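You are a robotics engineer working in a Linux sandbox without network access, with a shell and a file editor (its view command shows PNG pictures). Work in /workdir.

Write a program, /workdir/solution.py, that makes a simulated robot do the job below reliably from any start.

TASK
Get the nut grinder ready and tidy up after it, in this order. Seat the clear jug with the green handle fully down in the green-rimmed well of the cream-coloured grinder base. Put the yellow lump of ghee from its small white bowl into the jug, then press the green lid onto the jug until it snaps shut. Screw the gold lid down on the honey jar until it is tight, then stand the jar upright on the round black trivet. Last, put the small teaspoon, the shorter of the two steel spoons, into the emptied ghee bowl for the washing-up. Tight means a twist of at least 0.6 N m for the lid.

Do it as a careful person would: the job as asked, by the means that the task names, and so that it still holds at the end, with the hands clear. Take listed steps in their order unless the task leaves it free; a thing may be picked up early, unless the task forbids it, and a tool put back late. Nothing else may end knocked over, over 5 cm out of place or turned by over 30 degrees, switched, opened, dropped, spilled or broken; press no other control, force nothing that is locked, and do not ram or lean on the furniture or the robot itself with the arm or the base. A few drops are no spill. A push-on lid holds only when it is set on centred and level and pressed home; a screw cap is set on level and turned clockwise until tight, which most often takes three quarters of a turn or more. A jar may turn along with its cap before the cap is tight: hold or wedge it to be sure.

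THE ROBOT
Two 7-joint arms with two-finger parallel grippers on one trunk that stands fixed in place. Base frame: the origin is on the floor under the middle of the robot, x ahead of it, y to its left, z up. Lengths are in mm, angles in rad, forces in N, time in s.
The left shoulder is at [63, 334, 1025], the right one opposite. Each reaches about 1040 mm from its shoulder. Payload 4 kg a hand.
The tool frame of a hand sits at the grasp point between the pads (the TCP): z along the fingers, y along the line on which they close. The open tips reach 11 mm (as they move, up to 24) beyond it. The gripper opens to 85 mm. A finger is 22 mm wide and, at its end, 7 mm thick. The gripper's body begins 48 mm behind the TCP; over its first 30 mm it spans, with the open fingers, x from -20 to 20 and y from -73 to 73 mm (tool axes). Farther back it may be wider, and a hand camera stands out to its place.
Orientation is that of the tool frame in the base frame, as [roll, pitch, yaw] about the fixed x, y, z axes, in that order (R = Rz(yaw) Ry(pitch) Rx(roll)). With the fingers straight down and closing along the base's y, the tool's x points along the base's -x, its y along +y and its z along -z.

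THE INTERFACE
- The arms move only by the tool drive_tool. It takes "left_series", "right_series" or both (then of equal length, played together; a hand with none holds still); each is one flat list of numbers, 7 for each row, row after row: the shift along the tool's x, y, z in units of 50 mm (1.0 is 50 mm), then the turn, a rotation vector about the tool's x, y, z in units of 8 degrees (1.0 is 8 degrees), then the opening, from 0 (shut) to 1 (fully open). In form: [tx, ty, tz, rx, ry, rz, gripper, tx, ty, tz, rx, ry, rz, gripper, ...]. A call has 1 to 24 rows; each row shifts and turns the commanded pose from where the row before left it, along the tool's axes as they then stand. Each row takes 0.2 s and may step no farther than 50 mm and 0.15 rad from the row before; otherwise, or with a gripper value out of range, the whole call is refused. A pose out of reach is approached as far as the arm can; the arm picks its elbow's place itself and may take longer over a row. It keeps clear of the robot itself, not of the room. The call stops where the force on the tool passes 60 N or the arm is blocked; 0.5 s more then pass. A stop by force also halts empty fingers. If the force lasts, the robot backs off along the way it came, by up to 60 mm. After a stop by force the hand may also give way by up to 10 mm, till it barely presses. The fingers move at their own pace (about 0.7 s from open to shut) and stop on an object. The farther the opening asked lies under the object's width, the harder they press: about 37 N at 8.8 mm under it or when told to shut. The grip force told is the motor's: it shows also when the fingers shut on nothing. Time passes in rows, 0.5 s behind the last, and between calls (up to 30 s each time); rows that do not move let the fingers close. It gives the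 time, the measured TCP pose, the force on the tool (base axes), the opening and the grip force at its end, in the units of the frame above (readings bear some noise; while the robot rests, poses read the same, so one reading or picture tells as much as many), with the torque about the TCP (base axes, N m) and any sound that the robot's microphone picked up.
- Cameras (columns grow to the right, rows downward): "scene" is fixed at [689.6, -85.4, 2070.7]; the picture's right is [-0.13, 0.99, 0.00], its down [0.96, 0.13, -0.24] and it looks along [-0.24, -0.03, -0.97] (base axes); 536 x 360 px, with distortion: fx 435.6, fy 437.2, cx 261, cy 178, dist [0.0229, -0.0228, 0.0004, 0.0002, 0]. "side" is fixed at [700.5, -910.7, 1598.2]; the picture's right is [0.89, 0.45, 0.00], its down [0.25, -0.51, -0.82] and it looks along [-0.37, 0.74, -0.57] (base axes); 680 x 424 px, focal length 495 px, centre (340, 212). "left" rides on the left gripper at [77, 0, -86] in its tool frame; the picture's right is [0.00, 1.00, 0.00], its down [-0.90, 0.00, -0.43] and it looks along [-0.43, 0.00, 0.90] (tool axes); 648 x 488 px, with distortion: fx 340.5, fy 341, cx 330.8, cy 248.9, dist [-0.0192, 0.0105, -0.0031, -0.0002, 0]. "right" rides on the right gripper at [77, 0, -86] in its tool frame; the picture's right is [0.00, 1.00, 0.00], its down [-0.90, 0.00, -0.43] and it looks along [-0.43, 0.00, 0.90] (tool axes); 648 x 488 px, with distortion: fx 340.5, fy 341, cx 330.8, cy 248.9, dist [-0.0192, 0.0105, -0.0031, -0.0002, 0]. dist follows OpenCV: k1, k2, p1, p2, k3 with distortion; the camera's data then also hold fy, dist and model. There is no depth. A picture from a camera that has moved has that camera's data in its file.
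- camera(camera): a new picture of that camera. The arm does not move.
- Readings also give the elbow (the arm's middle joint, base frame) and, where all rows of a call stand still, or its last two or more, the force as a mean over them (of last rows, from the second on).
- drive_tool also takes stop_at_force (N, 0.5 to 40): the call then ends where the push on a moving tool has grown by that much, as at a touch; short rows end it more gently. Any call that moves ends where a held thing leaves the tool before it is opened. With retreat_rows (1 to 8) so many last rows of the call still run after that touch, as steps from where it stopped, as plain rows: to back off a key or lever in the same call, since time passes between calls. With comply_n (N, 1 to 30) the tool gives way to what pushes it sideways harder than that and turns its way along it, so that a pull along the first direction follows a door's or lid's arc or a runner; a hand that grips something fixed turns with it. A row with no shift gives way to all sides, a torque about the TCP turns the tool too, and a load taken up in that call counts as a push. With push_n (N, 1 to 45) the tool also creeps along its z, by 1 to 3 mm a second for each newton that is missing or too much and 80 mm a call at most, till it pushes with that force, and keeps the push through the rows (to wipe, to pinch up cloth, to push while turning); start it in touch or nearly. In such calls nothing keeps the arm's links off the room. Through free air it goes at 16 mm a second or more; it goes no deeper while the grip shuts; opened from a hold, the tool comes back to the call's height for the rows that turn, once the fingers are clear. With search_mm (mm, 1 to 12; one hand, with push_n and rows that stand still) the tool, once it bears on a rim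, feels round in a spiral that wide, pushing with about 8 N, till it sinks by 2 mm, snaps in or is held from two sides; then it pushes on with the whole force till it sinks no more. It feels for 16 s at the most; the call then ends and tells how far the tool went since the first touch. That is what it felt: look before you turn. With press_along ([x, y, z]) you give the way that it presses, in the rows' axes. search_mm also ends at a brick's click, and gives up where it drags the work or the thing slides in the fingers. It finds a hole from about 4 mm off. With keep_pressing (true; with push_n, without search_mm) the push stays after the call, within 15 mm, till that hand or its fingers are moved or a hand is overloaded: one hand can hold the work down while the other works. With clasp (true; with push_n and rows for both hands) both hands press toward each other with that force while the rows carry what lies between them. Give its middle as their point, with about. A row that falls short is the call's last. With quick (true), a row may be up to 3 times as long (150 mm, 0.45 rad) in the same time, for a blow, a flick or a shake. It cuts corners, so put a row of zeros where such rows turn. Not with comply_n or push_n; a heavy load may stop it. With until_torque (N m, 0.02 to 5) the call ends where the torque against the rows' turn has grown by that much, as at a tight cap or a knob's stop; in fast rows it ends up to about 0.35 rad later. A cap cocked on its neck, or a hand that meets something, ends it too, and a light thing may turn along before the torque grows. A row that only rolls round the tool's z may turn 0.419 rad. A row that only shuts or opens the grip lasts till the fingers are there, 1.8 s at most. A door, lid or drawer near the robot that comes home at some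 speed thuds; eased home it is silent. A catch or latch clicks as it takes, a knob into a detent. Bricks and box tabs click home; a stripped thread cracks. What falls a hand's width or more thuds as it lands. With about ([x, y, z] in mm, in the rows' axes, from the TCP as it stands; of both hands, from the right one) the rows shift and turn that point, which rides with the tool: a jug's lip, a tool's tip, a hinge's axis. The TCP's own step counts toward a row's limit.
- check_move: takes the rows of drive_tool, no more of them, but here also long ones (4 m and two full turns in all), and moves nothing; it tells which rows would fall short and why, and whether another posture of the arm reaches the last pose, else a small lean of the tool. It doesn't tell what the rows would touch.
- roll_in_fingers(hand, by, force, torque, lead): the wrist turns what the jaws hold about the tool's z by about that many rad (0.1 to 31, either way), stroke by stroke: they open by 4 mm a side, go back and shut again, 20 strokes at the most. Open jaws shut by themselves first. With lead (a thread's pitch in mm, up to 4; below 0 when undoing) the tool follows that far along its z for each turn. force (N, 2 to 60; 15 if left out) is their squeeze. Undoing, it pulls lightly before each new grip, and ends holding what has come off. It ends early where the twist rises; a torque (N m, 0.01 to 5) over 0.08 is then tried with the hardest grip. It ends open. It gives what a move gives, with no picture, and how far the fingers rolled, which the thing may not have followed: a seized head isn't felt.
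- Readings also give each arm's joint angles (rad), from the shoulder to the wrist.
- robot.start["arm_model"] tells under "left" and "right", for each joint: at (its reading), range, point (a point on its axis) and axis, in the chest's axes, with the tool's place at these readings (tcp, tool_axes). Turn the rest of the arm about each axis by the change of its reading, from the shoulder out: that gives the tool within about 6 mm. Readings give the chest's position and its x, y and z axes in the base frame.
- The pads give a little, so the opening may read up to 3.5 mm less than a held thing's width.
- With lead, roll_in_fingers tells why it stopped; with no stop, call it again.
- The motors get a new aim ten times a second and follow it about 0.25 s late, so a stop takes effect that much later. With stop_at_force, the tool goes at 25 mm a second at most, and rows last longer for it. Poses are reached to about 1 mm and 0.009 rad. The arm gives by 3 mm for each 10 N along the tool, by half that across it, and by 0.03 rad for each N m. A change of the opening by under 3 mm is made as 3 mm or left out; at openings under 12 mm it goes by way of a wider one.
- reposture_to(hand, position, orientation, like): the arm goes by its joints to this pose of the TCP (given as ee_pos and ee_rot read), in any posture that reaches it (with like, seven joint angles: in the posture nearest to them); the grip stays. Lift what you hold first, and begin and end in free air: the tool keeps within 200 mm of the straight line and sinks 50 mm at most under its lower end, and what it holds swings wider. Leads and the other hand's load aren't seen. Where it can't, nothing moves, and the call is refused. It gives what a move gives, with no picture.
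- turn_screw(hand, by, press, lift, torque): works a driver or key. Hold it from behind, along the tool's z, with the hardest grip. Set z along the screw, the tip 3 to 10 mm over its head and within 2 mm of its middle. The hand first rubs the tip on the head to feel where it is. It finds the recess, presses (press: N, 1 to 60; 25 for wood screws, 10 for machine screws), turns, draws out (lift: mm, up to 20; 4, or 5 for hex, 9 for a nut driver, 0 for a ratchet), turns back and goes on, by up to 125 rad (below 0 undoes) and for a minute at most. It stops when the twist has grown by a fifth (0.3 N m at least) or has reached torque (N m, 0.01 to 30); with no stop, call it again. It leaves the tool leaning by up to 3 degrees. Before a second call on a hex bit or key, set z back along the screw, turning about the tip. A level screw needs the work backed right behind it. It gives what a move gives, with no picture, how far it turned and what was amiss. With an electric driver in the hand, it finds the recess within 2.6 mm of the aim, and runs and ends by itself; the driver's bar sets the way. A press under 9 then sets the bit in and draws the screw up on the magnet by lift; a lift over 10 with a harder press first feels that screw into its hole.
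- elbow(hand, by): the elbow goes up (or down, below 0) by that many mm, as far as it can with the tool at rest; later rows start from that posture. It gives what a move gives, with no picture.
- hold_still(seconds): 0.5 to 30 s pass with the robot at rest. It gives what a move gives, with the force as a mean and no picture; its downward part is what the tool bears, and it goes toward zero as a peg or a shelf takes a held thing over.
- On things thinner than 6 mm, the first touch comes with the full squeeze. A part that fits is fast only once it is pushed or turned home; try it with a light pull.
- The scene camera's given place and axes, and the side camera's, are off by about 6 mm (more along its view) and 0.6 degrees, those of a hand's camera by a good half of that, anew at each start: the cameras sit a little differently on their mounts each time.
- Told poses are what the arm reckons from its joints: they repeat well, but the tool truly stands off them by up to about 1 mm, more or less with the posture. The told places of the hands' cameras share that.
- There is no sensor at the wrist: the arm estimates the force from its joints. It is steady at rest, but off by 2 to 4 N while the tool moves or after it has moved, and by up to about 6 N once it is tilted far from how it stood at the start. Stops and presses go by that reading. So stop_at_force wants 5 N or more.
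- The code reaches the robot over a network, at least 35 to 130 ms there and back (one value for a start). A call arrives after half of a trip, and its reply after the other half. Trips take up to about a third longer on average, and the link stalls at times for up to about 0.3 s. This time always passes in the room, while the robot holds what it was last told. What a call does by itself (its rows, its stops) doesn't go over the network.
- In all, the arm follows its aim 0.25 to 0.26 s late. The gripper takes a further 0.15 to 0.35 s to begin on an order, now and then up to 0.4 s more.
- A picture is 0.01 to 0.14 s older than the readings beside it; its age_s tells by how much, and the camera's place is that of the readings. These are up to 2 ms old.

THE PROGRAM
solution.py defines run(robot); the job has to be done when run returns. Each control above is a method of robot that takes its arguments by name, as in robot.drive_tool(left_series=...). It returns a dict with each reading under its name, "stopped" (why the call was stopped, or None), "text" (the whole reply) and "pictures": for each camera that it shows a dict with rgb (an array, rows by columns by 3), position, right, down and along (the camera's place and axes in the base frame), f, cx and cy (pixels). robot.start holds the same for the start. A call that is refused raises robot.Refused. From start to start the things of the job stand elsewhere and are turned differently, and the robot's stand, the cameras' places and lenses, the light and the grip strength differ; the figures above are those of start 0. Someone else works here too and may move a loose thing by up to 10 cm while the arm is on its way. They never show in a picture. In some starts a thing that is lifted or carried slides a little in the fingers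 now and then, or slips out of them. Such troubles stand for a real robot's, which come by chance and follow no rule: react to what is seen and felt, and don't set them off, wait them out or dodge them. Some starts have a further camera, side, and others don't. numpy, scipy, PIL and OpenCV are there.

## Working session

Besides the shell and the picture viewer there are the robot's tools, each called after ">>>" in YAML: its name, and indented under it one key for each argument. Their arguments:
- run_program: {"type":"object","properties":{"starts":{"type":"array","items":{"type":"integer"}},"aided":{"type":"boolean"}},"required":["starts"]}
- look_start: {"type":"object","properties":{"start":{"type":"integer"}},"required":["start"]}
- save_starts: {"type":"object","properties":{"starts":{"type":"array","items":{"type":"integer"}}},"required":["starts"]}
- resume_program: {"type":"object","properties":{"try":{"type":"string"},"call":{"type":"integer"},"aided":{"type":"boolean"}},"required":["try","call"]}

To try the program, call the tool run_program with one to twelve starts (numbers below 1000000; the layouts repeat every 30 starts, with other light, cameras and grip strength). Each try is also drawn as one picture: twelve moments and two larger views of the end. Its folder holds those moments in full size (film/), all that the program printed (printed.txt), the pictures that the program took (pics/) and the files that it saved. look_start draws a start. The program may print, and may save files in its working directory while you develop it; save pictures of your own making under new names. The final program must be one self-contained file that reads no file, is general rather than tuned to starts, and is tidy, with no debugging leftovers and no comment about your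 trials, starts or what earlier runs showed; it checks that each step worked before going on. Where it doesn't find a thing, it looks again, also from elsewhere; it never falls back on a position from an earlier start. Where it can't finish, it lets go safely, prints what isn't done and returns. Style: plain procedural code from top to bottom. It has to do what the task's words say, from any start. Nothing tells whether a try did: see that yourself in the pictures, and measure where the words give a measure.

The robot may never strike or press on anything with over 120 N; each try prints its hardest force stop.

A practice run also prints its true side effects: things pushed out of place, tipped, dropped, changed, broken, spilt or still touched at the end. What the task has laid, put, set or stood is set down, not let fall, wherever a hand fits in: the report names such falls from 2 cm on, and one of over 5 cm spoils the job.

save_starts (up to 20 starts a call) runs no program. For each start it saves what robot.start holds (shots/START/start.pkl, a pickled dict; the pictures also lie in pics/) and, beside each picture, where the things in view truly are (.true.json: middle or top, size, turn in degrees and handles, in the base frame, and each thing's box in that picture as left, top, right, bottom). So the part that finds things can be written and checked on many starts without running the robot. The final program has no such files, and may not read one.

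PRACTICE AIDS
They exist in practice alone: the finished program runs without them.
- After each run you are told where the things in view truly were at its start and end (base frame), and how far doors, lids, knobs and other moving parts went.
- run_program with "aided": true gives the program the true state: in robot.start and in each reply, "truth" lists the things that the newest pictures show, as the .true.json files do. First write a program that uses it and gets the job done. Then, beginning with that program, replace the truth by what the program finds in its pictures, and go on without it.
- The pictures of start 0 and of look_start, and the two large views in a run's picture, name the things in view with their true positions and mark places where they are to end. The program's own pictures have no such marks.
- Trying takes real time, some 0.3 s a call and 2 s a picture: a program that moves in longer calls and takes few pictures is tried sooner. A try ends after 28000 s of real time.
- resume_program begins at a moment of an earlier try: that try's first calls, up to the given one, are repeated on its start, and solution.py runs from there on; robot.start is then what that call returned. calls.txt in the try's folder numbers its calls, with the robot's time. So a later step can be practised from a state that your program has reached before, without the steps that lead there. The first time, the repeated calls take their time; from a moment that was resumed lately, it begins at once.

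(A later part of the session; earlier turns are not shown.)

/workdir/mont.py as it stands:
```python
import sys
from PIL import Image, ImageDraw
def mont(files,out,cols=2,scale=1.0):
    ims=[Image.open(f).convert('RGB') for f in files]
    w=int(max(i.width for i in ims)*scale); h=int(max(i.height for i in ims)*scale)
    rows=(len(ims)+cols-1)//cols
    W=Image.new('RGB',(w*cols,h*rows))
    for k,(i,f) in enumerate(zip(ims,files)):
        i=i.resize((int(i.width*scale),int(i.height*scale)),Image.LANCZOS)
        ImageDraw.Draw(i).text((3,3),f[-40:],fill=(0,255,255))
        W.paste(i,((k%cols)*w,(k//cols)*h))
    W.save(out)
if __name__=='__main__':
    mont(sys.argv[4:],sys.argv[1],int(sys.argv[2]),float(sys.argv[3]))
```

```bash
cd /workdir; ls; ls dev; cat dev/aided.py
```

```text
dev
m0.png
m1.png
m2.png
mont.py
pics
pk.py
pk2.py
runs
shots
solution.py
start0
summ.py
z0.png
aided.py
base.py
cal0.pkl
cals.pkl
data.py
e1.py
e2.py
e3.py
e4.py
e5.py
e6.py
e7.py
meas.py
mk.py
vis0.py
import pickle
import numpy as np
import cv2
from scipy.spatial.transform import Rotation as Rot

S = {}
_log = open("log.txt", "w")
def print(*a):
    _log.write(" ".join(str(x) for x in a) + "\n"); _log.flush()
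TABLE = 900.0
SHOULDER = {"left": np.array([60.0, 330.0, 1025.0]), "right": np.array([60.0, -330.0, 1025.0])}
FLIP = np.diag([1.0, -1.0, -1.0])
CAMERA = np.array([77.0, 0.0, -86.0])
HIGH = TABLE + 265
UP = np.array([0.0, 0.0, 1.0])

class Setback(Exception):
    pass

def rotvec(v):
    return Rot.from_rotvec(np.asarray(v, float)).as_matrix()
def wrap(a):
    return (a + 180.0) % 360.0 - 180.0
def unit(deg):
    return np.array([np.cos(np.radians(deg)), np.sin(np.radians(deg))])
def angle(v):
    return np.degrees(np.arctan2(v[1], v[0]))
def at(xy, z):
    return np.array([xy[0], xy[1], z], float)
norm = np.linalg.norm

def note(reply):
    S.update({k: v for k, v in reply.items() if k.startswith(("left_", "right_")) or k == "time"})
    S["heard"] += " ".join(l for l in reply["text"].split("\n") if l.startswith("heard"))
    for t in reply.get("truth") or []:
        old = S["truth"].get(t["name"])
        if old and "centre" in t and t["name"] not in ("grinder beater", "nut grinder cord", "date"):
            c, c0 = np.array(t["centre"]), np.array(old["centre"])
            held = [h for h in SHOULDER if S[h + "_finger_force"] > 0.7 and norm(pose(h)[0] - c) < 120]
            if not held and norm(c - c0) > 4:
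                print("    CHANGE", S["time"], t["name"], c0, "->", c, t.get("yaw"), t.get("tilt"))
        S["truth"][t["name"]] = t
    return reply
def pose(hand):
    return np.array(S[hand + "_ee_pos"], float), Rot.from_euler("xyz", S[hand + "_ee_rot"]).as_matrix()
def outward(hand, p):
    return angle(np.asarray(p)[:2] - SHOULDER[hand][:2])
def orient(heading, lean=(0.0, 0.0)):
    return rotvec(np.radians([lean[1], -lean[0], 0.0])) @ rotvec([0, 0, np.radians(heading)]) @ FLIP
def split(R):
    z = R[:, 2]
    n = np.hypot(z[0], z[1])
    lean = np.degrees(np.arctan2(n, -z[2])) * z[:2] / max(n, 1e-9)
    return angle((orient(0, lean) @ FLIP).T @ R[:, 0]), lean
def stretch(hand, p, R):
    return norm(p - 309.5 * R[:, 2] - SHOULDER[hand])
def within_reach(hand, p, R):
    heading, lean = split(R)
    for extra in range(60):
        R = orient(heading, lean + extra * unit(outward(hand, p)))
        if stretch(hand, p, R) < 715:
            break
    return R

def rows_between(hand, p0, R0, p1, R1, step, turn):
    h0, l0 = split(R0)
    h1, l1 = split(R1)
    a0, a1 = outward(hand, p0), outward(hand, p1)
    dh = wrap(h1 - a1) - wrap(h0 - a0) + wrap(a1 - a0)
    n = max(1, int(np.ceil(max(norm(p1 - p0) / step, np.radians(abs(dh) + norm(l1 - l0)) / turn))))
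    rows, p, R = [], p0, R0
    for i in range(1, n + 1):
        q, Q = p0 + (p1 - p0) * i / n, orient(h0 + dh * i / n, l0 + (l1 - l0) * i / n)
        rows.append([*(R.T @ (q - p) / 50), *(Rot.from_matrix(R.T @ Q).as_rotvec() / np.radians(8)), S["grip"][hand]])
        p, R = q, Q
    return rows

def report(tag, hand, r):
    extra = [l[:110] for l in r["text"].split("\n") if not l.startswith(("left_", "right_", "time", "chest", "left joints", "right joints", "truth", "head"))]
    print(f"{r['time']} {tag} {hand[0]} {r[hand+'_ee_pos']} F{r[hand+'_force']} w{r[hand+'_grip_width']} f{r[hand+'_finger_force']} J{np.round(r[hand+'_joint angles'],1).tolist()} {extra or ''}")

def drive(hand, rows, **kw):
    for i in range(0, len(rows), 24):
        r = note(S["robot"].drive_tool(**{hand + "_series": [float(x) for row in rows[i:i + 24] for x in row]}, **kw))
        if r["stopped"]:
            break
    return r

def move(hand, p=None, R=None, step=45.0, turn=0.14, **kw):
    p0, R0 = S["aim"][hand]
    p = p0 if p is None else np.array(p, float)
    R = R0 if R is None else R
    r = drive(hand, rows_between(hand, p0, R0, p, R, step, turn), **kw)
    p1, R1 = pose(hand)
    err = Rot.from_matrix(R1 @ R.T).as_rotvec()
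    report("move" + (" SHORT %s %s" % (np.round(p1 - p), np.round(err, 2)) if not r["stopped"] and (norm(p1 - p) > 4 or norm(err) > 0.03) else ""), hand, r)
    if r["stopped"]:
        other = "left" if hand == "right" else "right"
        S["aim"][other] = pose(other)
    if r["stopped"] and "row's line" in r["stopped"]:
        d = (p - p0) / max(norm(p - p0), 1e-6)
        S["aim"][hand] = (p0 + d * ((p1 - p0) @ d), R if norm(err) < 0.03 else R1)
        return True
    if r["stopped"]:
        S["aim"][hand] = (p1, R1)
        if "torque grew" in r["stopped"]:
            return True
        raise Setback(r["stopped"])
    k = 0.25 if norm(p1 - p) < 2 and norm(S[hand + "_force"]) < 3 else 0.0
    if norm(p1 - p) > 20 or norm(err) > 0.1:
        k = 1.0
    S["aim"][hand] = (p + k * (p1 - p), rotvec(k * err) @ R)
    return False

def shift(hand, d, **kw):
    return move(hand, S["aim"][hand][0] + d, **kw)

def grip(hand, mm):
    S["grip"][hand] = float(np.clip(mm / 85.0, 0, 1))
    report(f"grip {mm:.0f}", hand, drive(hand, [[0, 0, 0, 0, 0, 0, S["grip"][hand]]]))
    return S[hand + "_grip_width"]

def rise(hand, z=HIGH, step=45.0):
    p, R = S["aim"][hand]
    if p[2] < z - 3:
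        move(hand, at(p, z), within_reach(hand, at(p, z), R), step)

def travel(hand, p, R, z=HIGH, step=45.0):
    p0 = S["aim"][hand][0]
    if norm((p - p0)[:2]) > 70:
        rise(hand, z, step)
        if p[2] < z - 3:
            move(hand, at(p, z), within_reach(hand, at(p, z), R), step)
    move(hand, p, R, step)

def park(hand):
    p = SHOULDER[hand] * [1, 1.4, 1] + [290, 0, 175]
    travel(hand, p, orient(outward(hand, p)))

def snap(hand, tag):
    r = note(S["robot"].camera(camera=hand))
    pic = dict(r["pictures"][hand])
    pic["pose"] = pose(hand); pic["hand"] = hand; pic["width"] = S[hand + "_grip_width"]
    pic["truth"] = dict(S["truth"])
    S["n"] += 1
    pickle.dump(pic, open(f"{S['n']:03d}_{tag}.pkl", "wb"))
    return pic

def look(hand, xy, z, tag, spin=0.0, tilt=None):
    az = outward(hand, xy)
    if tilt is None:
        tilt = np.clip((norm(np.asarray(xy)[:2] - SHOULDER[hand][:2]) - 240) / 7, 0, 20)
    R = orient(az + spin, tilt * unit(az))
    for _ in range(2):
        R = within_reach(hand, at(xy, z) - R @ CAMERA, R)
    travel(hand, at(xy, z) - R @ CAMERA, R)
    return snap(hand, tag)

def true(name):
    t = S["truth"][name]
    c = np.array(t.get("centre", t.get("top")))
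    if name == "grinder jug":
        c[:2] -= 22.5 * unit(t["yaw"])
    return c[:2], t.get("yaw"), c[2]

def survey():
    for hand, s in (("right", -1), ("left", 1)):
        for k, (x, y, h, spin, tilt) in enumerate([(420, 400, 400, 0, 15), (600, 290, 380, 0, 12), (540, 210, 380, 75, 12), (520, 30, 400, 0, 30), (340, 60, 400, 0, 15), (430, 230, 380, -75, 12)]):
            look(hand, (x, s * y), TABLE + h, f"survey_{hand}", s * spin, tilt)
        park(hand)

def seat_jug():
    hand = "right"
    well = true("grinder well")[0]
    look(hand, well, TABLE + 300, "well")
    look(hand, true("grinder jug")[0], TABLE + 320, "jug")
    jug, handle, _ = true("grinder jug")
    options = []
    for side in (90, -90):
        for a in range(60, 301, 15):
            for goal in (165, 180, 195):
                s0, s1 = wrap(handle + a + side - outward(hand, jug)), wrap(goal + a + side - outward(hand, well))
                options.append((max(abs(s0), abs(s1)) + 0.2 * abs(s0 - s1), a, side, goal))
    _, a, side, goal = min(options)
    R = orient(handle + a + side, -3 * unit(handle + a))
    p = at(jug + 60 * unit(handle + a), TABLE + 98)
    grip(hand, 32)
    move(hand, p + 55 * UP, R)
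    snap(hand, "jug_pre")
    if norm(true("grinder jug")[0] - jug) > 4: raise Setback("moved")
    if move(hand, p, R, step=5, stop_at_force=6): raise Setback("touch")
    if not 1.5 < grip(hand, 0) < 6: raise Setback("missed")
    snap(hand, "jug_grip")
    shift(hand, 25 * UP, step=10)
    snap(hand, "jug_up")
    shift(hand, 80 * UP, step=20)
    R = orient(goal + a + side, -3 * unit(goal + a))
    move(hand, at(well + 60 * unit(goal + a), p[2] + 105), R, step=25, turn=0.1)
    snap(hand, "jug_over")
    print("  jug", true("grinder jug"), S["truth"]["grinder jug"]["tilt"], well)
    shift(hand, at(true("grinder well")[0] - true("grinder jug")[0], -8), step=10)
    shift(hand, -35 * UP, step=3, stop_at_force=7)
    snap(hand, "jug_down")
    grip(hand, 25)
    shift(hand, 60 * UP, step=20)
    look(hand, well, TABLE + 370, "jug_seated")
    print("  jug", true("grinder jug"))
    if abs(true("grinder jug")[2] - 1029) > 2: raise Setback("not seated")
    park(hand)

def put_ghee():
    hand = "left"
    look(hand, true("grinder jug")[0], TABLE + 370, "jug_seated")
    look(hand, true("ghee lump")[0], TABLE + 220, "ghee")
    ghee = true("ghee lump")[0]
    R = orient(outward(hand, ghee))
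    grip(hand, 58)
    move(hand, at(ghee, TABLE + 85), R)
    snap(hand, "ghee_pre")
    if norm(true("ghee lump")[0] - ghee) > 4: raise Setback("moved")
    move(hand, at(ghee, TABLE + 30), R, step=4, stop_at_force=5)
    p = S["aim"][hand][0] + UP
    for w in np.arange(54.5, 30, -3.3):
        grip(hand, w)
        p = p - 2 * UP * (w > 49)
        try: move(hand, p, R)
        except Setback: pass
        if w < 49 and S[hand + "_finger_force"] > 2.8: break
    shift(hand, 45 * UP, step=10)
    snap(hand, "ghee_up")
    if true("ghee lump")[2] < 945: raise Setback("missed")
    jug = true("grinder jug")[0]
    az = outward(hand, jug)
    p = at(jug, TABLE + 240)
    travel(hand, p, within_reach(hand, p, orient(az, 12 * unit(az))), z=TABLE + 240, step=25)
    snap(hand, "ghee_over")
    p = at(true("grinder jug")[0], TABLE + 163)
    R = within_reach(hand, p, orient(az))
    move(hand, p + 25 * UP, within_reach(hand, p + 25 * UP, R), step=15)
    move(hand, p, R, step=5, stop_at_force=5)
    grip(hand, 55)
    snap(hand, "ghee_let")
    grip(hand, 35)
    rise(hand, step=20)
    look(hand, jug, TABLE + 370, "ghee_in")
    park(hand)

def close_jug():
    hand = "right"
    look(hand, true("grinder jug")[0], TABLE + 370, "jug_filled")
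    grip(hand, 85)
    look(hand, true("grinder lid")[0], TABLE + 260, "glid")
    lid = true("grinder lid")[0]
    p = at(lid, TABLE + 38)
    R = within_reach(hand, p, orient(outward(hand, lid)))
    grip(hand, 55)
    move(hand, p + 50 * UP, within_reach(hand, p + 50 * UP, R))
    snap(hand, "glid_pre")
    if norm(true("grinder lid")[0] - lid) > 4: raise Setback("moved")
    move(hand, p, R, step=5, stop_at_force=6)
    if not 28 < grip(hand, 0) < 37: raise Setback("missed")
    snap(hand, "glid_grip")
    rise(hand, p[2] + 30, step=10)
    snap(hand, "glid_up")
    rise(hand, p[2] + 205, step=25)
    jug = true("grinder jug")[0]
    R = rotvec([0, 0, np.radians(outward(hand, jug) - outward(hand, lid))]) @ R
    move(hand, at(jug, p[2] + 200), R, step=25)
    snap(hand, "glid_over")
    print("  lid", true("grinder lid"), S["truth"]["grinder lid"]["tilt"], true("grinder jug"))
    shift(hand, at(true("grinder jug")[0] - true("grinder lid")[0], -10), step=10)
    shift(hand, -25 * UP, step=2, stop_at_force=5)
    S["heard"] = ""
    for k in range(9):
        shift(hand, -2 * UP)
        if "snap" in S["heard"] or S[hand + "_force"][2] > 32: break
    grip(hand, 55)
    shift(hand, 60 * UP)
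    look(hand, jug, TABLE + 390, "glid_on")
    print("  lid", true("grinder lid"), S["heard"])
    park(hand)

def side_heading(xy):
    d = norm(xy - SHOULDER["left"][:2])
    return outward("left", xy) - np.degrees(np.arccos(np.clip((d * d + 291 ** 2 - 305 ** 2) / (2 * d * 291), -1, 1)))

def sideways(psi):
    return orient(psi, 70 * unit(psi))

def repose(p, R, side):
    w = p - 309.5 * R[:, 2]
    az = np.radians(outward("left", w))
    like = [-az, 0.5, 0, 2.2, az - np.radians(split(R)[0]), -1.4, 0] if side else [-az, 0.1, 0, 1.3, 0, 1.7, 0]
    r = note(S["robot"].reposture_to(hand="left", position=[float(x) for x in p], orientation=[float(x) for x in Rot.from_matrix(R).as_euler("xyz")], like=[float(x) for x in like]))
    report("repose", "left", r); print(S["left_joint angles"])
    S["aim"]["left"] = (p, R) if norm(pose("left")[0] - p) < 3 else pose("left")

def close_jar():
    grip("left", 85)
    look("left", true("trivet")[0], TABLE + 330, "trivet")
    look("left", true("honey jar")[0], TABLE + 290, "jar")
    park("left")
    hand = "right"
    grip(hand, 76)
    look(hand, true("lid")[0], TABLE + 240, "lid")
    lid, jar, well, trivet = true("lid")[0], true("honey jar")[0], true("grinder well")[0], true("trivet")[0]
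    heading = angle(lid - jar) if norm(lid - jar) < 160 else outward(hand, lid)
    p, R = at(lid, TABLE + 21), orient(heading)
    move(hand, p + 110 * UP, within_reach(hand, p + 110 * UP, R))
    move(hand, p + 45 * UP, R)
    snap(hand, "lid_pre")
    if norm(true("lid")[0] - lid) > 4:
        print("MOVED lid"); rise(hand); return close_jar()
    move(hand, p, R, step=5, stop_at_force=6)
    if not 55 < grip(hand, 0) < 62: raise Setback("missed")
    snap(hand, "lid_grip")
    shift(hand, 25 * UP, step=10)
    snap(hand, "lid_up")
    wait = at(well + [-40, -20], HIGH)
    travel(hand, wait, orient(-20), step=30)
    snap(hand, "lid_wait")
    for k in range(3):
        psi = side_heading(jar)
        R = sideways(psi)
        p = at(jar, TABLE + 47)
        if k == 0: repose(p - 80 * R[:, 2] + 170 * UP, R, True)
        move("left", p - 80 * R[:, 2] + 100 * UP, R, step=25)
        move("left", p - 80 * R[:, 2], R, step=25)
        snap("left", "jar_pre")
        if norm(true("honey jar")[0] - jar) < 4: break
        print("MOVED jar"); jar = true("honey jar")[0]
        shift("left", 100 * UP)
    move("left", p, R, step=10)
    if not 64 < grip("left", 0) < 72: raise Setback("missed")
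    snap("left", "jar_grip")
    spot = jar
    if norm(jar - well) < 225 or norm(jar - SHOULDER["right"][:2]) > 630:
        spot = well + 235 * unit(angle(trivet - well))
        psi = side_heading(spot)
        shift("left", 10 * UP, step=5)
        move("left", at(spot, TABLE + 57), sideways(psi), step=15, turn=0.07)
        shift("left", -18 * UP, step=2, stop_at_force=6)
        snap("left", "jar_spot")
    first, last = psi + 35, max(psi - 35, outward(hand, spot) - 168)
    print("psi", psi, first, last)
    R = orient(first)
    move(hand, at(spot, HIGH) + [0, -30, 0], within_reach(hand, at(spot, HIGH), orient((first + last) / 2)), step=25)
    move(hand, at(spot, TABLE + 150), orient((first + last) / 2), step=25)
    move(hand, at(spot, TABLE + 130), R, step=15)
    snap("left", "both")
    snap("right", "both_r")
    print("  ", true("lid"), true("honey jar"))
    shift(hand, at(true("honey jar")[0] - true("lid")[0], -10), step=10)
    shift(hand, -20 * UP, step=2, stop_at_force=5)
    snap("left", "touch")
    print("  ", true("lid"), true("honey jar"))
    if S["right_ee_pos"][2] > TABLE + 112.5:
        r = drive(hand, [[0, 0, 0, 0, 0, 0, 0]] * 3, push_n=8, search_mm=4)
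        report("search", hand, r); print(r["text"][-400:])
        S["aim"][hand] = pose(hand)
        snap("left", "searched")
        print("  ", true("lid"), true("honey jar"))
    p = S["aim"][hand][0] - 2.5 * UP
    move(hand, p)
    twist = lambda: (S["right_moment"][2] - S["left_moment"][2]) / 2
    zero, total, tight = twist(), 0, False
    for stroke in range(14):
        h = first
        while h > last + 0.5 and not tight:
            d = min(h - last, 8 if twist() - zero < 0.3 else 2)
            h -= d; total += d; p = p - d / 100 * UP
            S["aim"][hand] = (S["aim"][hand][0], S["aim"][hand][1])
            drive(hand, rows_between(hand, *S["aim"][hand], p, orient(h), 45, 0.14)); S["aim"][hand] = (p, orient(h))
            print(f"   turn {total:.0f} twist {twist() - zero:.2f} z {S['right_ee_pos'][2]} Fz {S['right_force'][2]} lw {S['left_grip_width']}")
            tight = twist() - zero > 0.9
        grip(hand, 68)
        if tight: break
        move(hand, at(p, TABLE + 104), orient(first))
        grip(hand, 0)
        p = at(p, TABLE + 102)
        move(hand, p)
        snap("left", "stroke"); print("  ", true("lid"), true("honey jar"))
    move(hand, p + 40 * UP, orient(psi), step=15)
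    snap("left", "screwed")
    print("  ", true("lid"), true("honey jar"))
    park(hand)
    trivet = true("trivet")[0]
    shift("left", 32 * UP, step=10)
    psi = min(psi, side_heading(trivet))
    move("left", at(trivet, TABLE + 79), sideways(psi), step=20, turn=0.07)
    snap("left", "jar_over")
    shift("left", at(true("trivet")[0] - true("honey jar")[0], 0), step=10)
    shift("left", -25 * UP, step=2, stop_at_force=6)
    grip("left", 85)
    shift("left", -75 * S["aim"]["left"][1][:, 2], step=15)
    snap("left", "jar_stood")
    shift("left", 170 * UP)
    p = at((350, 462), 1200)
    repose(p, orient(outward("left", p)), False)
    look("left", trivet, TABLE + 340, "jar_done")

def put_spoon():
    look("left", true("ghee bowl")[0], TABLE + 260, "bowl")
    park("left")
    hand = "right"
    grip(hand, 85)
    look(hand, true("teaspoon")[0], TABLE + 350, "spoon")
    c, yaw, _ = true("teaspoon")
    R = orient(yaw + 180)
    p = at(c + 5 * unit(yaw), TABLE + 25.5)
    grip(hand, 28)
    move(hand, at(p, HIGH), within_reach(hand, at(p, HIGH), R))
    move(hand, p + 60 * UP, R)
    snap(hand, "spoon_pre")
    if norm(true("teaspoon")[0] - c) > 4: raise Setback("moved")
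    if move(hand, p, R, step=5, stop_at_force=6): shift(hand, 2 * UP)
    if not 2 < grip(hand, 0) < 14: raise Setback("missed")
    snap(hand, "spoon_grip")
    shift(hand, 30 * UP, step=10)
    snap(hand, "spoon_up")
    bowl = true("ghee bowl")[0]
    az = outward(hand, bowl)
    for lean in range(35, 70):
        R = orient(az, lean * unit(az))
        goal = at(bowl, TABLE + 12) + R @ np.array([52, 0, -16.0]) - at(6 * unit(az), 0)
        if stretch(hand, goal + 20 * UP, R) < 720: break
    print("lean", lean)
    over = goal + 70 * UP
    rise(hand, step=30)
    move(hand, at(over, HIGH) - at(80 * unit(az), 0), within_reach(hand, at(over, HIGH) - at(80 * unit(az), 0), R), step=30)
    move(hand, over, within_reach(hand, over, R), step=20)
    snap(hand, "spoon_over")
    move(hand, goal + 20 * UP, R, step=10)
    move(hand, goal - 12 * UP, R, step=2, stop_at_force=5)
    snap(hand, "spoon_down"); print("  ", S["truth"]["teaspoon"])
    grip(hand, 25)
    snap(hand, "spoon_let"); print("  ", S["truth"]["teaspoon"])
    shift(hand, -80 * R[:, 2], step=20)
    park(hand)
    look("left", bowl, TABLE + 260, "spoon_done")
    park("left")

def run(robot):
    S.clear()
    S.update(robot=robot, heard="", n=0, truth={t["name"]: t for t in robot.start["truth"]})
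    note(robot.start)
    S["aim"] = {h: pose(h) for h in SHOULDER}
    S["grip"] = {h: 1.0 for h in SHOULDER}
    park("left")
    survey()
    for step in (seat_jug, put_ghee, close_jug, close_jar, put_spoon):
        for attempt in range(3):
            print("=====", step.__name__)
            try:
                step()
                break
            except Setback as e:
                print("SETBACK", e)
                for h in SHOULDER:
                    snap(h, "setback")
                snap("scene", "setback_scene") if 0 else robot.camera(camera="scene")
                if (str(e) not in ("moved", "missed") and "held thing" not in str(e)) or (step == close_jar and S["left_joint angles"][5] < 0):
                    return
                for h in SHOULDER:
                    grip(h, 60); rise(h); snap(h, "after")
```

```bash
cd /workdir; cat dev/vis0.py; cat dev/meas.py; cat dev/data.py; cat dev/mk.py; cat pk2.py
```

```text
import numpy as np, cv2, pickle
from scipy.spatial.transform import Rotation as Rot
from scipy.optimize import least_squares

def rotvec(v):
    return Rot.from_rotvec(np.asarray(v, float)).as_matrix()

def view(pic, fix=np.zeros(7)):
    axes = np.array([pic["right"], pic["down"], pic["along"]], float)
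    u, _, vt = np.linalg.svd(axes)
    axes = u @ vt
    s = 1 + fix[6]
    return {"rgb": pic["rgb"], "at": np.array(pic["position"], float) + fix[:3] @ axes, "axes": rotvec(fix[3:6]) @ axes,
            "f": s * np.array([pic["f"], pic.get("fy", pic["f"])]), "c": np.array([pic["cx"], pic["cy"]], float),
            "dist": np.array(pic.get("dist", np.zeros(5)), float)}

def bend(n, d):
    x, y = n[..., 0], n[..., 1]
    r2 = np.minimum(x * x + y * y, 2.5)
    k = 1 + r2 * (d[0] + r2 * (d[1] + r2 * d[4]))
    return np.stack([x * k + 2 * d[2] * x * y + d[3] * (r2 + 2 * x * x), y * k + d[2] * (r2 + 2 * y * y) + 2 * d[3] * x * y], -1)

def project(v, P):
    q = (np.asarray(P, float) - v["at"]) @ v["axes"].T
    return bend(q[..., :2] / np.maximum(q[..., 2:], 1e-3), v["dist"]) * v["f"] + v["c"]

def rays(v, px):
    m = (np.asarray(px, float) - v["c"]) / v["f"]
    n = m
    for _ in range(4):
        n = n + m - bend(n, v["dist"])
    return np.concatenate([n, np.ones_like(n[..., :1])], -1) @ v["axes"]

def on_level(v, px, z):
    d = rays(v, px)
    return v["at"] + d * ((z - v["at"][2]) / d[..., 2:])

def sample(v, P, img=None):
    px = np.clip(project(v, P), -50, 5000).astype(np.float32)
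    img = v["rgb"].astype(np.float32) if img is None else img
    return cv2.remap(img, px[..., 0], px[..., 1], cv2.INTER_LINEAR, borderValue=(np.nan,)*4)

def grid(centre, half, z, res=1.0):
    t = np.arange(-half, half + 1e-6, res)
    X, Y = np.meshgrid(centre[0] + t, centre[1] + t, indexing="ij")
    return np.stack([X, Y, np.full_like(X, z)], -1)

def matches(views, centre, z, reach):
    G = grid(centre, 330, z)
    tex = []
    for v in views:
        g = sample(v, G)
        bad = ~(g.max(-1) < 150)
        g = np.nan_to_num(np.log(g[..., 0] + 15), nan=4.0)
        tex.append((cv2.GaussianBlur(g, (0, 0), 1.2) - cv2.GaussianBlur(g, (0, 0), 6), cv2.blur(bad.astype(np.float32), (49, 49)) < 0.005))
    out = []
    h = 18
    for a in range(len(views)):
        for b in range(a + 1, len(views)):
            for i in range(40, 621, 28):
                for j in range(40, 621, 28):
                    if not (tex[a][1][i, j] and tex[b][1][i, j]):
                        continue
                    m = cv2.matchTemplate(tex[b][0][i - h - reach:i + h + reach + 1, j - h - reach:j + h + reach + 1], tex[a][0][i - h:i + h + 1, j - h:j + h + 1], cv2.TM_CCOEFF_NORMED)
                    r, c = np.unravel_index(m.argmax(), m.shape)
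                    if m[r, c] < 0.7 or min(r, c) == 0 or max(r, c) == 2 * reach:
                        continue
                    dr = (m[r + 1, c] - m[r - 1, c]) / (4 * m[r, c] - 2 * m[r + 1, c] - 2 * m[r - 1, c])
                    dc = (m[r, c + 1] - m[r, c - 1]) / (4 * m[r, c] - 2 * m[r, c + 1] - 2 * m[r, c - 1])
                    out.append([a, b, *project(views[a], G[i, j]), *project(views[b], G[i, j] + [r + dr - reach, c + dc - reach, 0])])
    return np.array(out)

def calibrate(pics, centre, z0=900.0, zsig=5.0, fsig=0.003):
    x = np.zeros(8)
    sig = np.array([3, 3, 4, .006, .006, .006, fsig, zsig])
    for reach in (18, 4):
        M = matches([view(p, x[:7]) for p in pics], centre, z0 + x[7], reach)
        def res(x):
            A, B = np.zeros((len(M), 3)), np.zeros((len(M), 3))
            for k, p in enumerate(pics):
                v = view(p, x[:7])
                A[M[:, 0] == k] = on_level(v, M[M[:, 0] == k, 2:4], z0 + x[7])
                B[M[:, 1] == k] = on_level(v, M[M[:, 1] == k, 4:6], z0 + x[7])
            return np.concatenate([(A - B)[:, :2].ravel(), 2 * x / sig])
        r0 = res(x)
        s = least_squares(res, x, loss="soft_l1", f_scale=1.0, x_scale=sig)
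        x = s.x
        print(len(M), np.median(abs(r0)).round(2), np.median(abs(s.fun)).round(2), x.round(4))
    return x
from vis0 import *
cal=pickle.load(open('/workdir/dev/cal0.pkl','rb'))
def ld(run,n,hand): 
    return view(pickle.load(open(f'/workdir/runs/{run}/{n}.pkl','rb')),cal[hand][:7])
def tile(v,c,z,half,radii,size=520,gam=0.7,label=''):
    res=2*half/(size-1)
    g=np.nan_to_num(sample(v,grid(c,half,z,res)))
    g=(255*(g/255)**gam).astype(np.uint8)[:size,:size].copy()
    for r in radii:
        for a in np.radians(np.arange(0,360,10)):
            cv2.circle(g,(int(round((half+r*np.cos(a))/res)),int(round((half+r*np.sin(a))/res))),1,(255,0,0),-1)
    cv2.putText(g,f'{label} z{z} r{radii}',(4,16),0,0.5,(0,255,255),1)
    return g
def vtile(v,c,dirn,half,zc,size=520,gam=0.7,label=''):
    t=np.linspace(-half,half,size)
    Z,U=np.meshgrid(zc-t,t,indexing='ij')
    P=np.stack([c[0]+U*dirn[0],c[1]+U*dirn[1],Z],-1)
    g=np.nan_to_num(sample(v,P)); g=(255*(g/255)**gam).astype(np.uint8).copy()
    for u in range(-half//10*10+10,half,10):
        for z in range(int(zc-half)//10*10+10,int(zc+half),10):
            cv2.circle(g,(int((u+half)/2/half*(size-1)),int((zc+half-z)/2/half*(size-1))),1,(255,0,0) if u and z%50 else (0,255,0),-1)
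    cv2.putText(g,label,(4,16),0,0.5,(0,255,255),1)
    return g
def save(T,cols,out):
    while len(T)%cols: T.append(np.zeros_like(T[0]))
    cv2.imwrite(out,np.vstack([np.hstack(T[i:i+cols]) for i in range(0,len(T),cols)])[...,::-1])
if __name__=='__main__':
    a='003_start0'; b='004_start0'
    T=[tile(ld(a,'well_top','right'),(480,-190),988,80,[54,60],label='well'),
       tile(ld(a,'jug_top','right'),(570,-400),1010,110,[59,62],label='jug'),
       vtile(ld(b,'jug_side','right'),(570,-400),(np.cos(np.radians(140)),np.sin(np.radians(140))),80,960,label='jug side'),
       tile(ld(a,'glid','right'),(620,-70),910,80,[67],label='glid'),
       tile(ld(a,'ghee','left'),(585,285),949,70,[57],label='bowl'),
       tile(ld(a,'lid','left'),(460,110),914,40,[30],label='lid'),
       tile(ld(a,'jar_top','left'),(486,-28),996,50,[27],label='jar'),
       vtile(ld(a,'jar_side','left'),(486,-28),(1,0),70,950,label='jar side'),
       tile(ld(a,'spoon','right'),(630,-230),905,80,[70],label='spoon')]
    save(T,3,'/workdir/m0.png')
import glob,pickle,os,numpy as np
RUNS=sorted(glob.glob('/workdir/runs/019_*'))
def pics(run,tag):
    return [pickle.load(open(f,'rb')) for f in sorted(glob.glob(f'{run}/[0-9][0-9][0-9]_{tag}.pkl'))]
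def tru(p,name):
    t=p['truth'][name]; c=np.array(t.get('centre',t.get('top')),float)
    if name=='grinder jug':
        a=np.radians(t['yaw']); c[:2]-=22.5*np.array([np.cos(a),np.sin(a)])
    return c
import sys
s=open('/workdir/dev/aided.py').read()
i=s.index('def run(robot)')
t=s[:i]+'''
def run(robot):
    S.clear()
    S.update(robot=robot, heard="", n=0, truth={t["name"]: t for t in robot.start["truth"]})
    note(robot.start)
    S["aim"] = {h: pose(h) for h in SHOULDER}
    S["grip"] = {h: S[h+"_grip_width"]/85.2 for h in SHOULDER}
'''+''.join('    '+l for l in sys.stdin)
open('/workdir/solution.py','w').write(t)
import pickle,sys,glob
from PIL import Image
from mont import mont
# pk2.py cols scale run:tag[:k] ...
fs=[]
for a in sys.argv[3:]:
    q=a.split(':'); run=glob.glob('/workdir/runs/'+q[0])[0]
    L=sorted(glob.glob(f'{run}/[0-9][0-9][0-9]_{q[1]}.pkl'))
    for f in (L if len(q)<3 else [L[int(q[2])]]):
        n='/tmp/'+run.split('/')[-1]+'_'+f.split('/')[-1][:-4]+'.png'
        Image.fromarray(pickle.load(open(f,'rb'))['rgb']).save(n); fs.append(n)
mont(fs,'/workdir/m0.png',int(sys.argv[1]),float(sys.argv[2]))
```

```bash
cd /workdir; ls runs; ls runs/019_start102 | head -100 | tr '\n' ' '; python pk2.py 4 0.7 019_start102:survey_right 019_start102:survey_left
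```

```text
003_start0
004_start0
005_start0
006_start0
007_start0
008_start0
009_start0
010_start0
011_start3
012_start3
013_start3
014_start3
015_start3
016_start0
017_start1
017_start10
017_start11
017_start4
018_start10
019_start102
019_start104
019_start105
019_start107
019_start108
019_start109
019_start110
019_start111
019_start112
019_start117
019_start119
019_start125
020_start105
001_survey_right.pkl 002_survey_right.pkl 003_survey_right.pkl 004_survey_right.pkl 005_survey_right.pkl 006_survey_right.pkl 007_survey_left.pkl 008_survey_left.pkl 009_survey_left.pkl 010_survey_left.pkl 011_survey_left.pkl 012_survey_left.pkl 013_well.pkl 014_jug.pkl 015_jug_pre.pkl 016_jug_grip.pkl 017_jug_up.pkl 018_jug_over.pkl 019_jug_down.pkl 020_jug_seated.pkl 021_jug_seated.pkl 022_ghee.pkl 023_ghee_pre.pkl 024_ghee_up.pkl 025_ghee_over.pkl 026_ghee_let.pkl 027_ghee_in.pkl 028_jug_filled.pkl 029_glid.pkl 030_glid_pre.pkl 031_glid_grip.pkl 032_glid_up.pkl 033_glid_over.pkl 034_glid_on.pkl 035_trivet.pkl 036_jar.pkl 037_lid.pkl 038_lid_pre.pkl 039_lid_grip.pkl 040_lid_up.pkl 041_lid_wait.pkl 042_jar_pre.pkl 043_jar_grip.pkl 044_both.pkl 045_both_r.pkl 046_touch.pkl 047_stroke.pkl 048_stroke.pkl 049_stroke.pkl 050_stroke.pkl 051_screwed.pkl 052_jar_over.pkl 053_jar_stood.pkl 054_jar_done.pkl 055_bowl.pkl 056_spoon.pkl 057_spoon_pre.pkl 058_spoon_grip.pkl 059_spoon_up.pkl 060_spoon_over.pkl 061_spoon_down.pkl 062_spoon_let.pkl 063_spoon_done.pkl calls.txt film film.png log.txt pics printed.txt solution.py 
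```

View /workdir/m0.png

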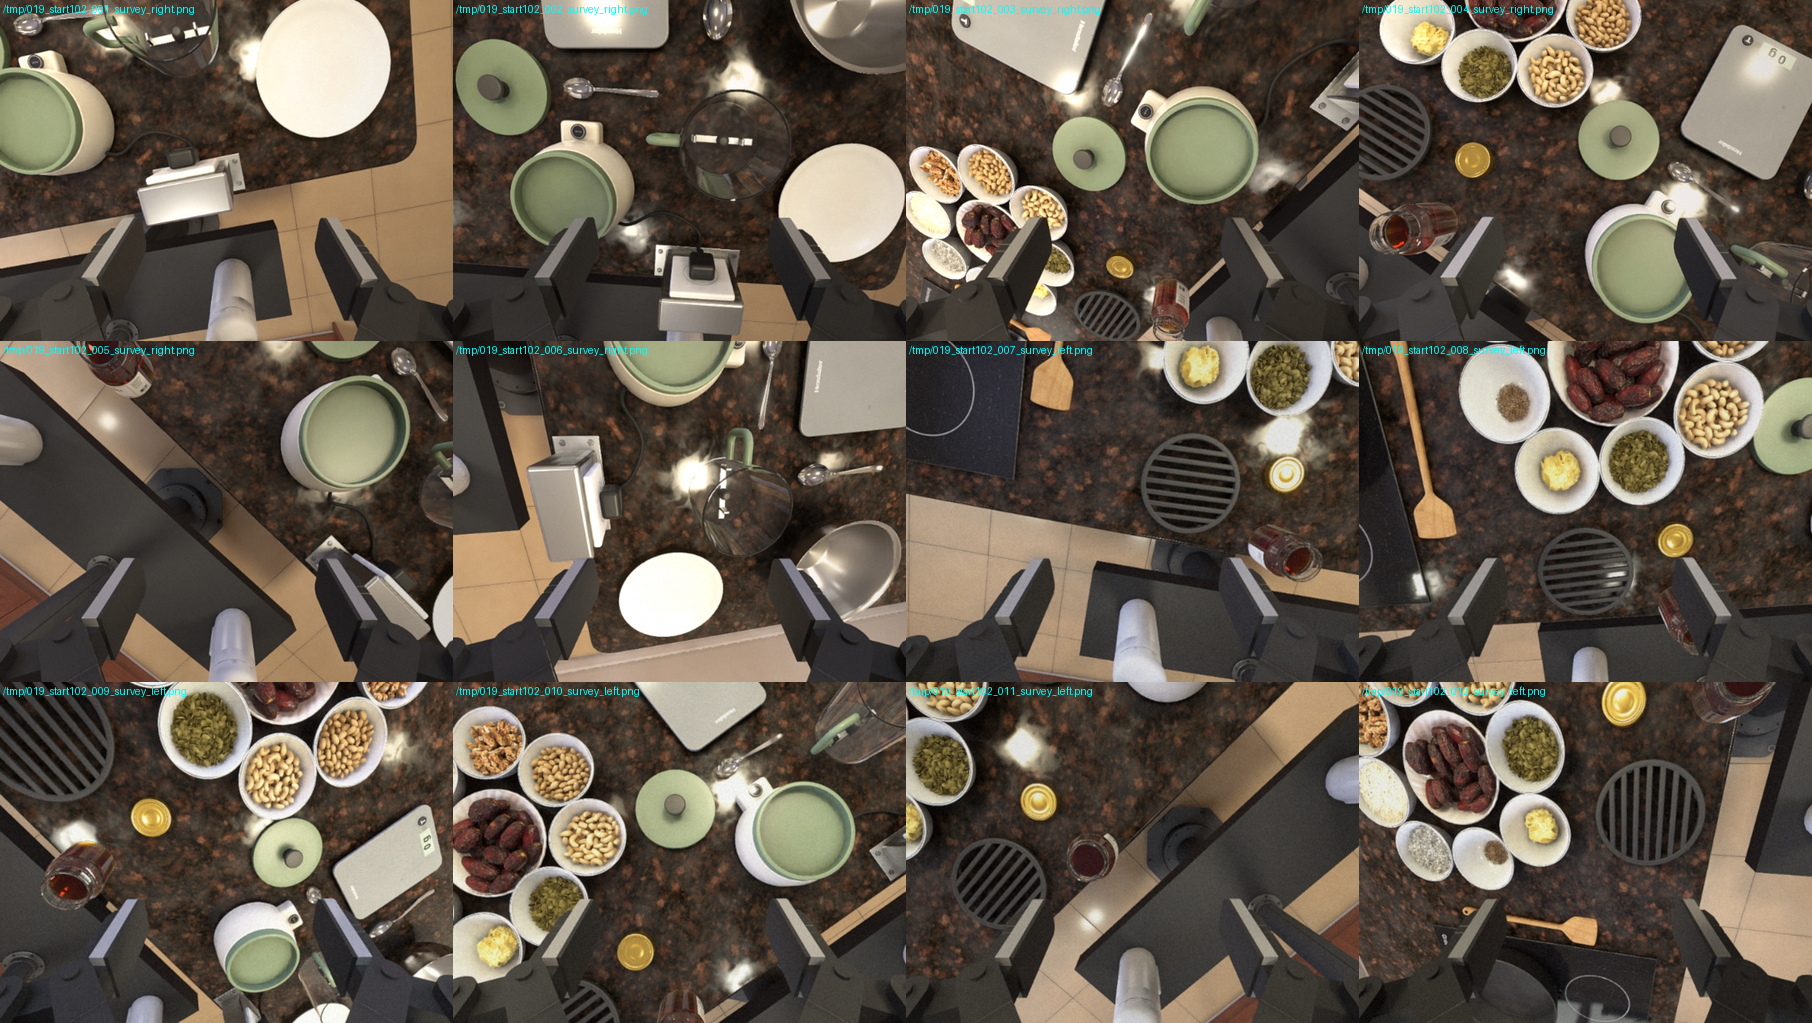

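```bash
cd /workdir; R=019_start102; python pk2.py 4 0.7 $R:well $R:jug $R:jug_pre $R:jug_grip $R:jug_up $R:jug_over $R:jug_down $R:jug_seated $R:ghee $R:ghee_pre $R:ghee_up $R:ghee_over $R:ghee_let $R:ghee_in $R:jug_filled; cp m0.png m1.png; python pk2.py 4 0.7 $R:glid $R:glid_pre $R:glid_grip $R:glid_up $R:glid_over $R:glid_on $R:trivet $R:jar $R:lid $R:lid_pre $R:lid_grip $R:lid_up $R:lid_wait $R:jar_pre $R:jar_grip $R:both
```

```text
(no output)
```

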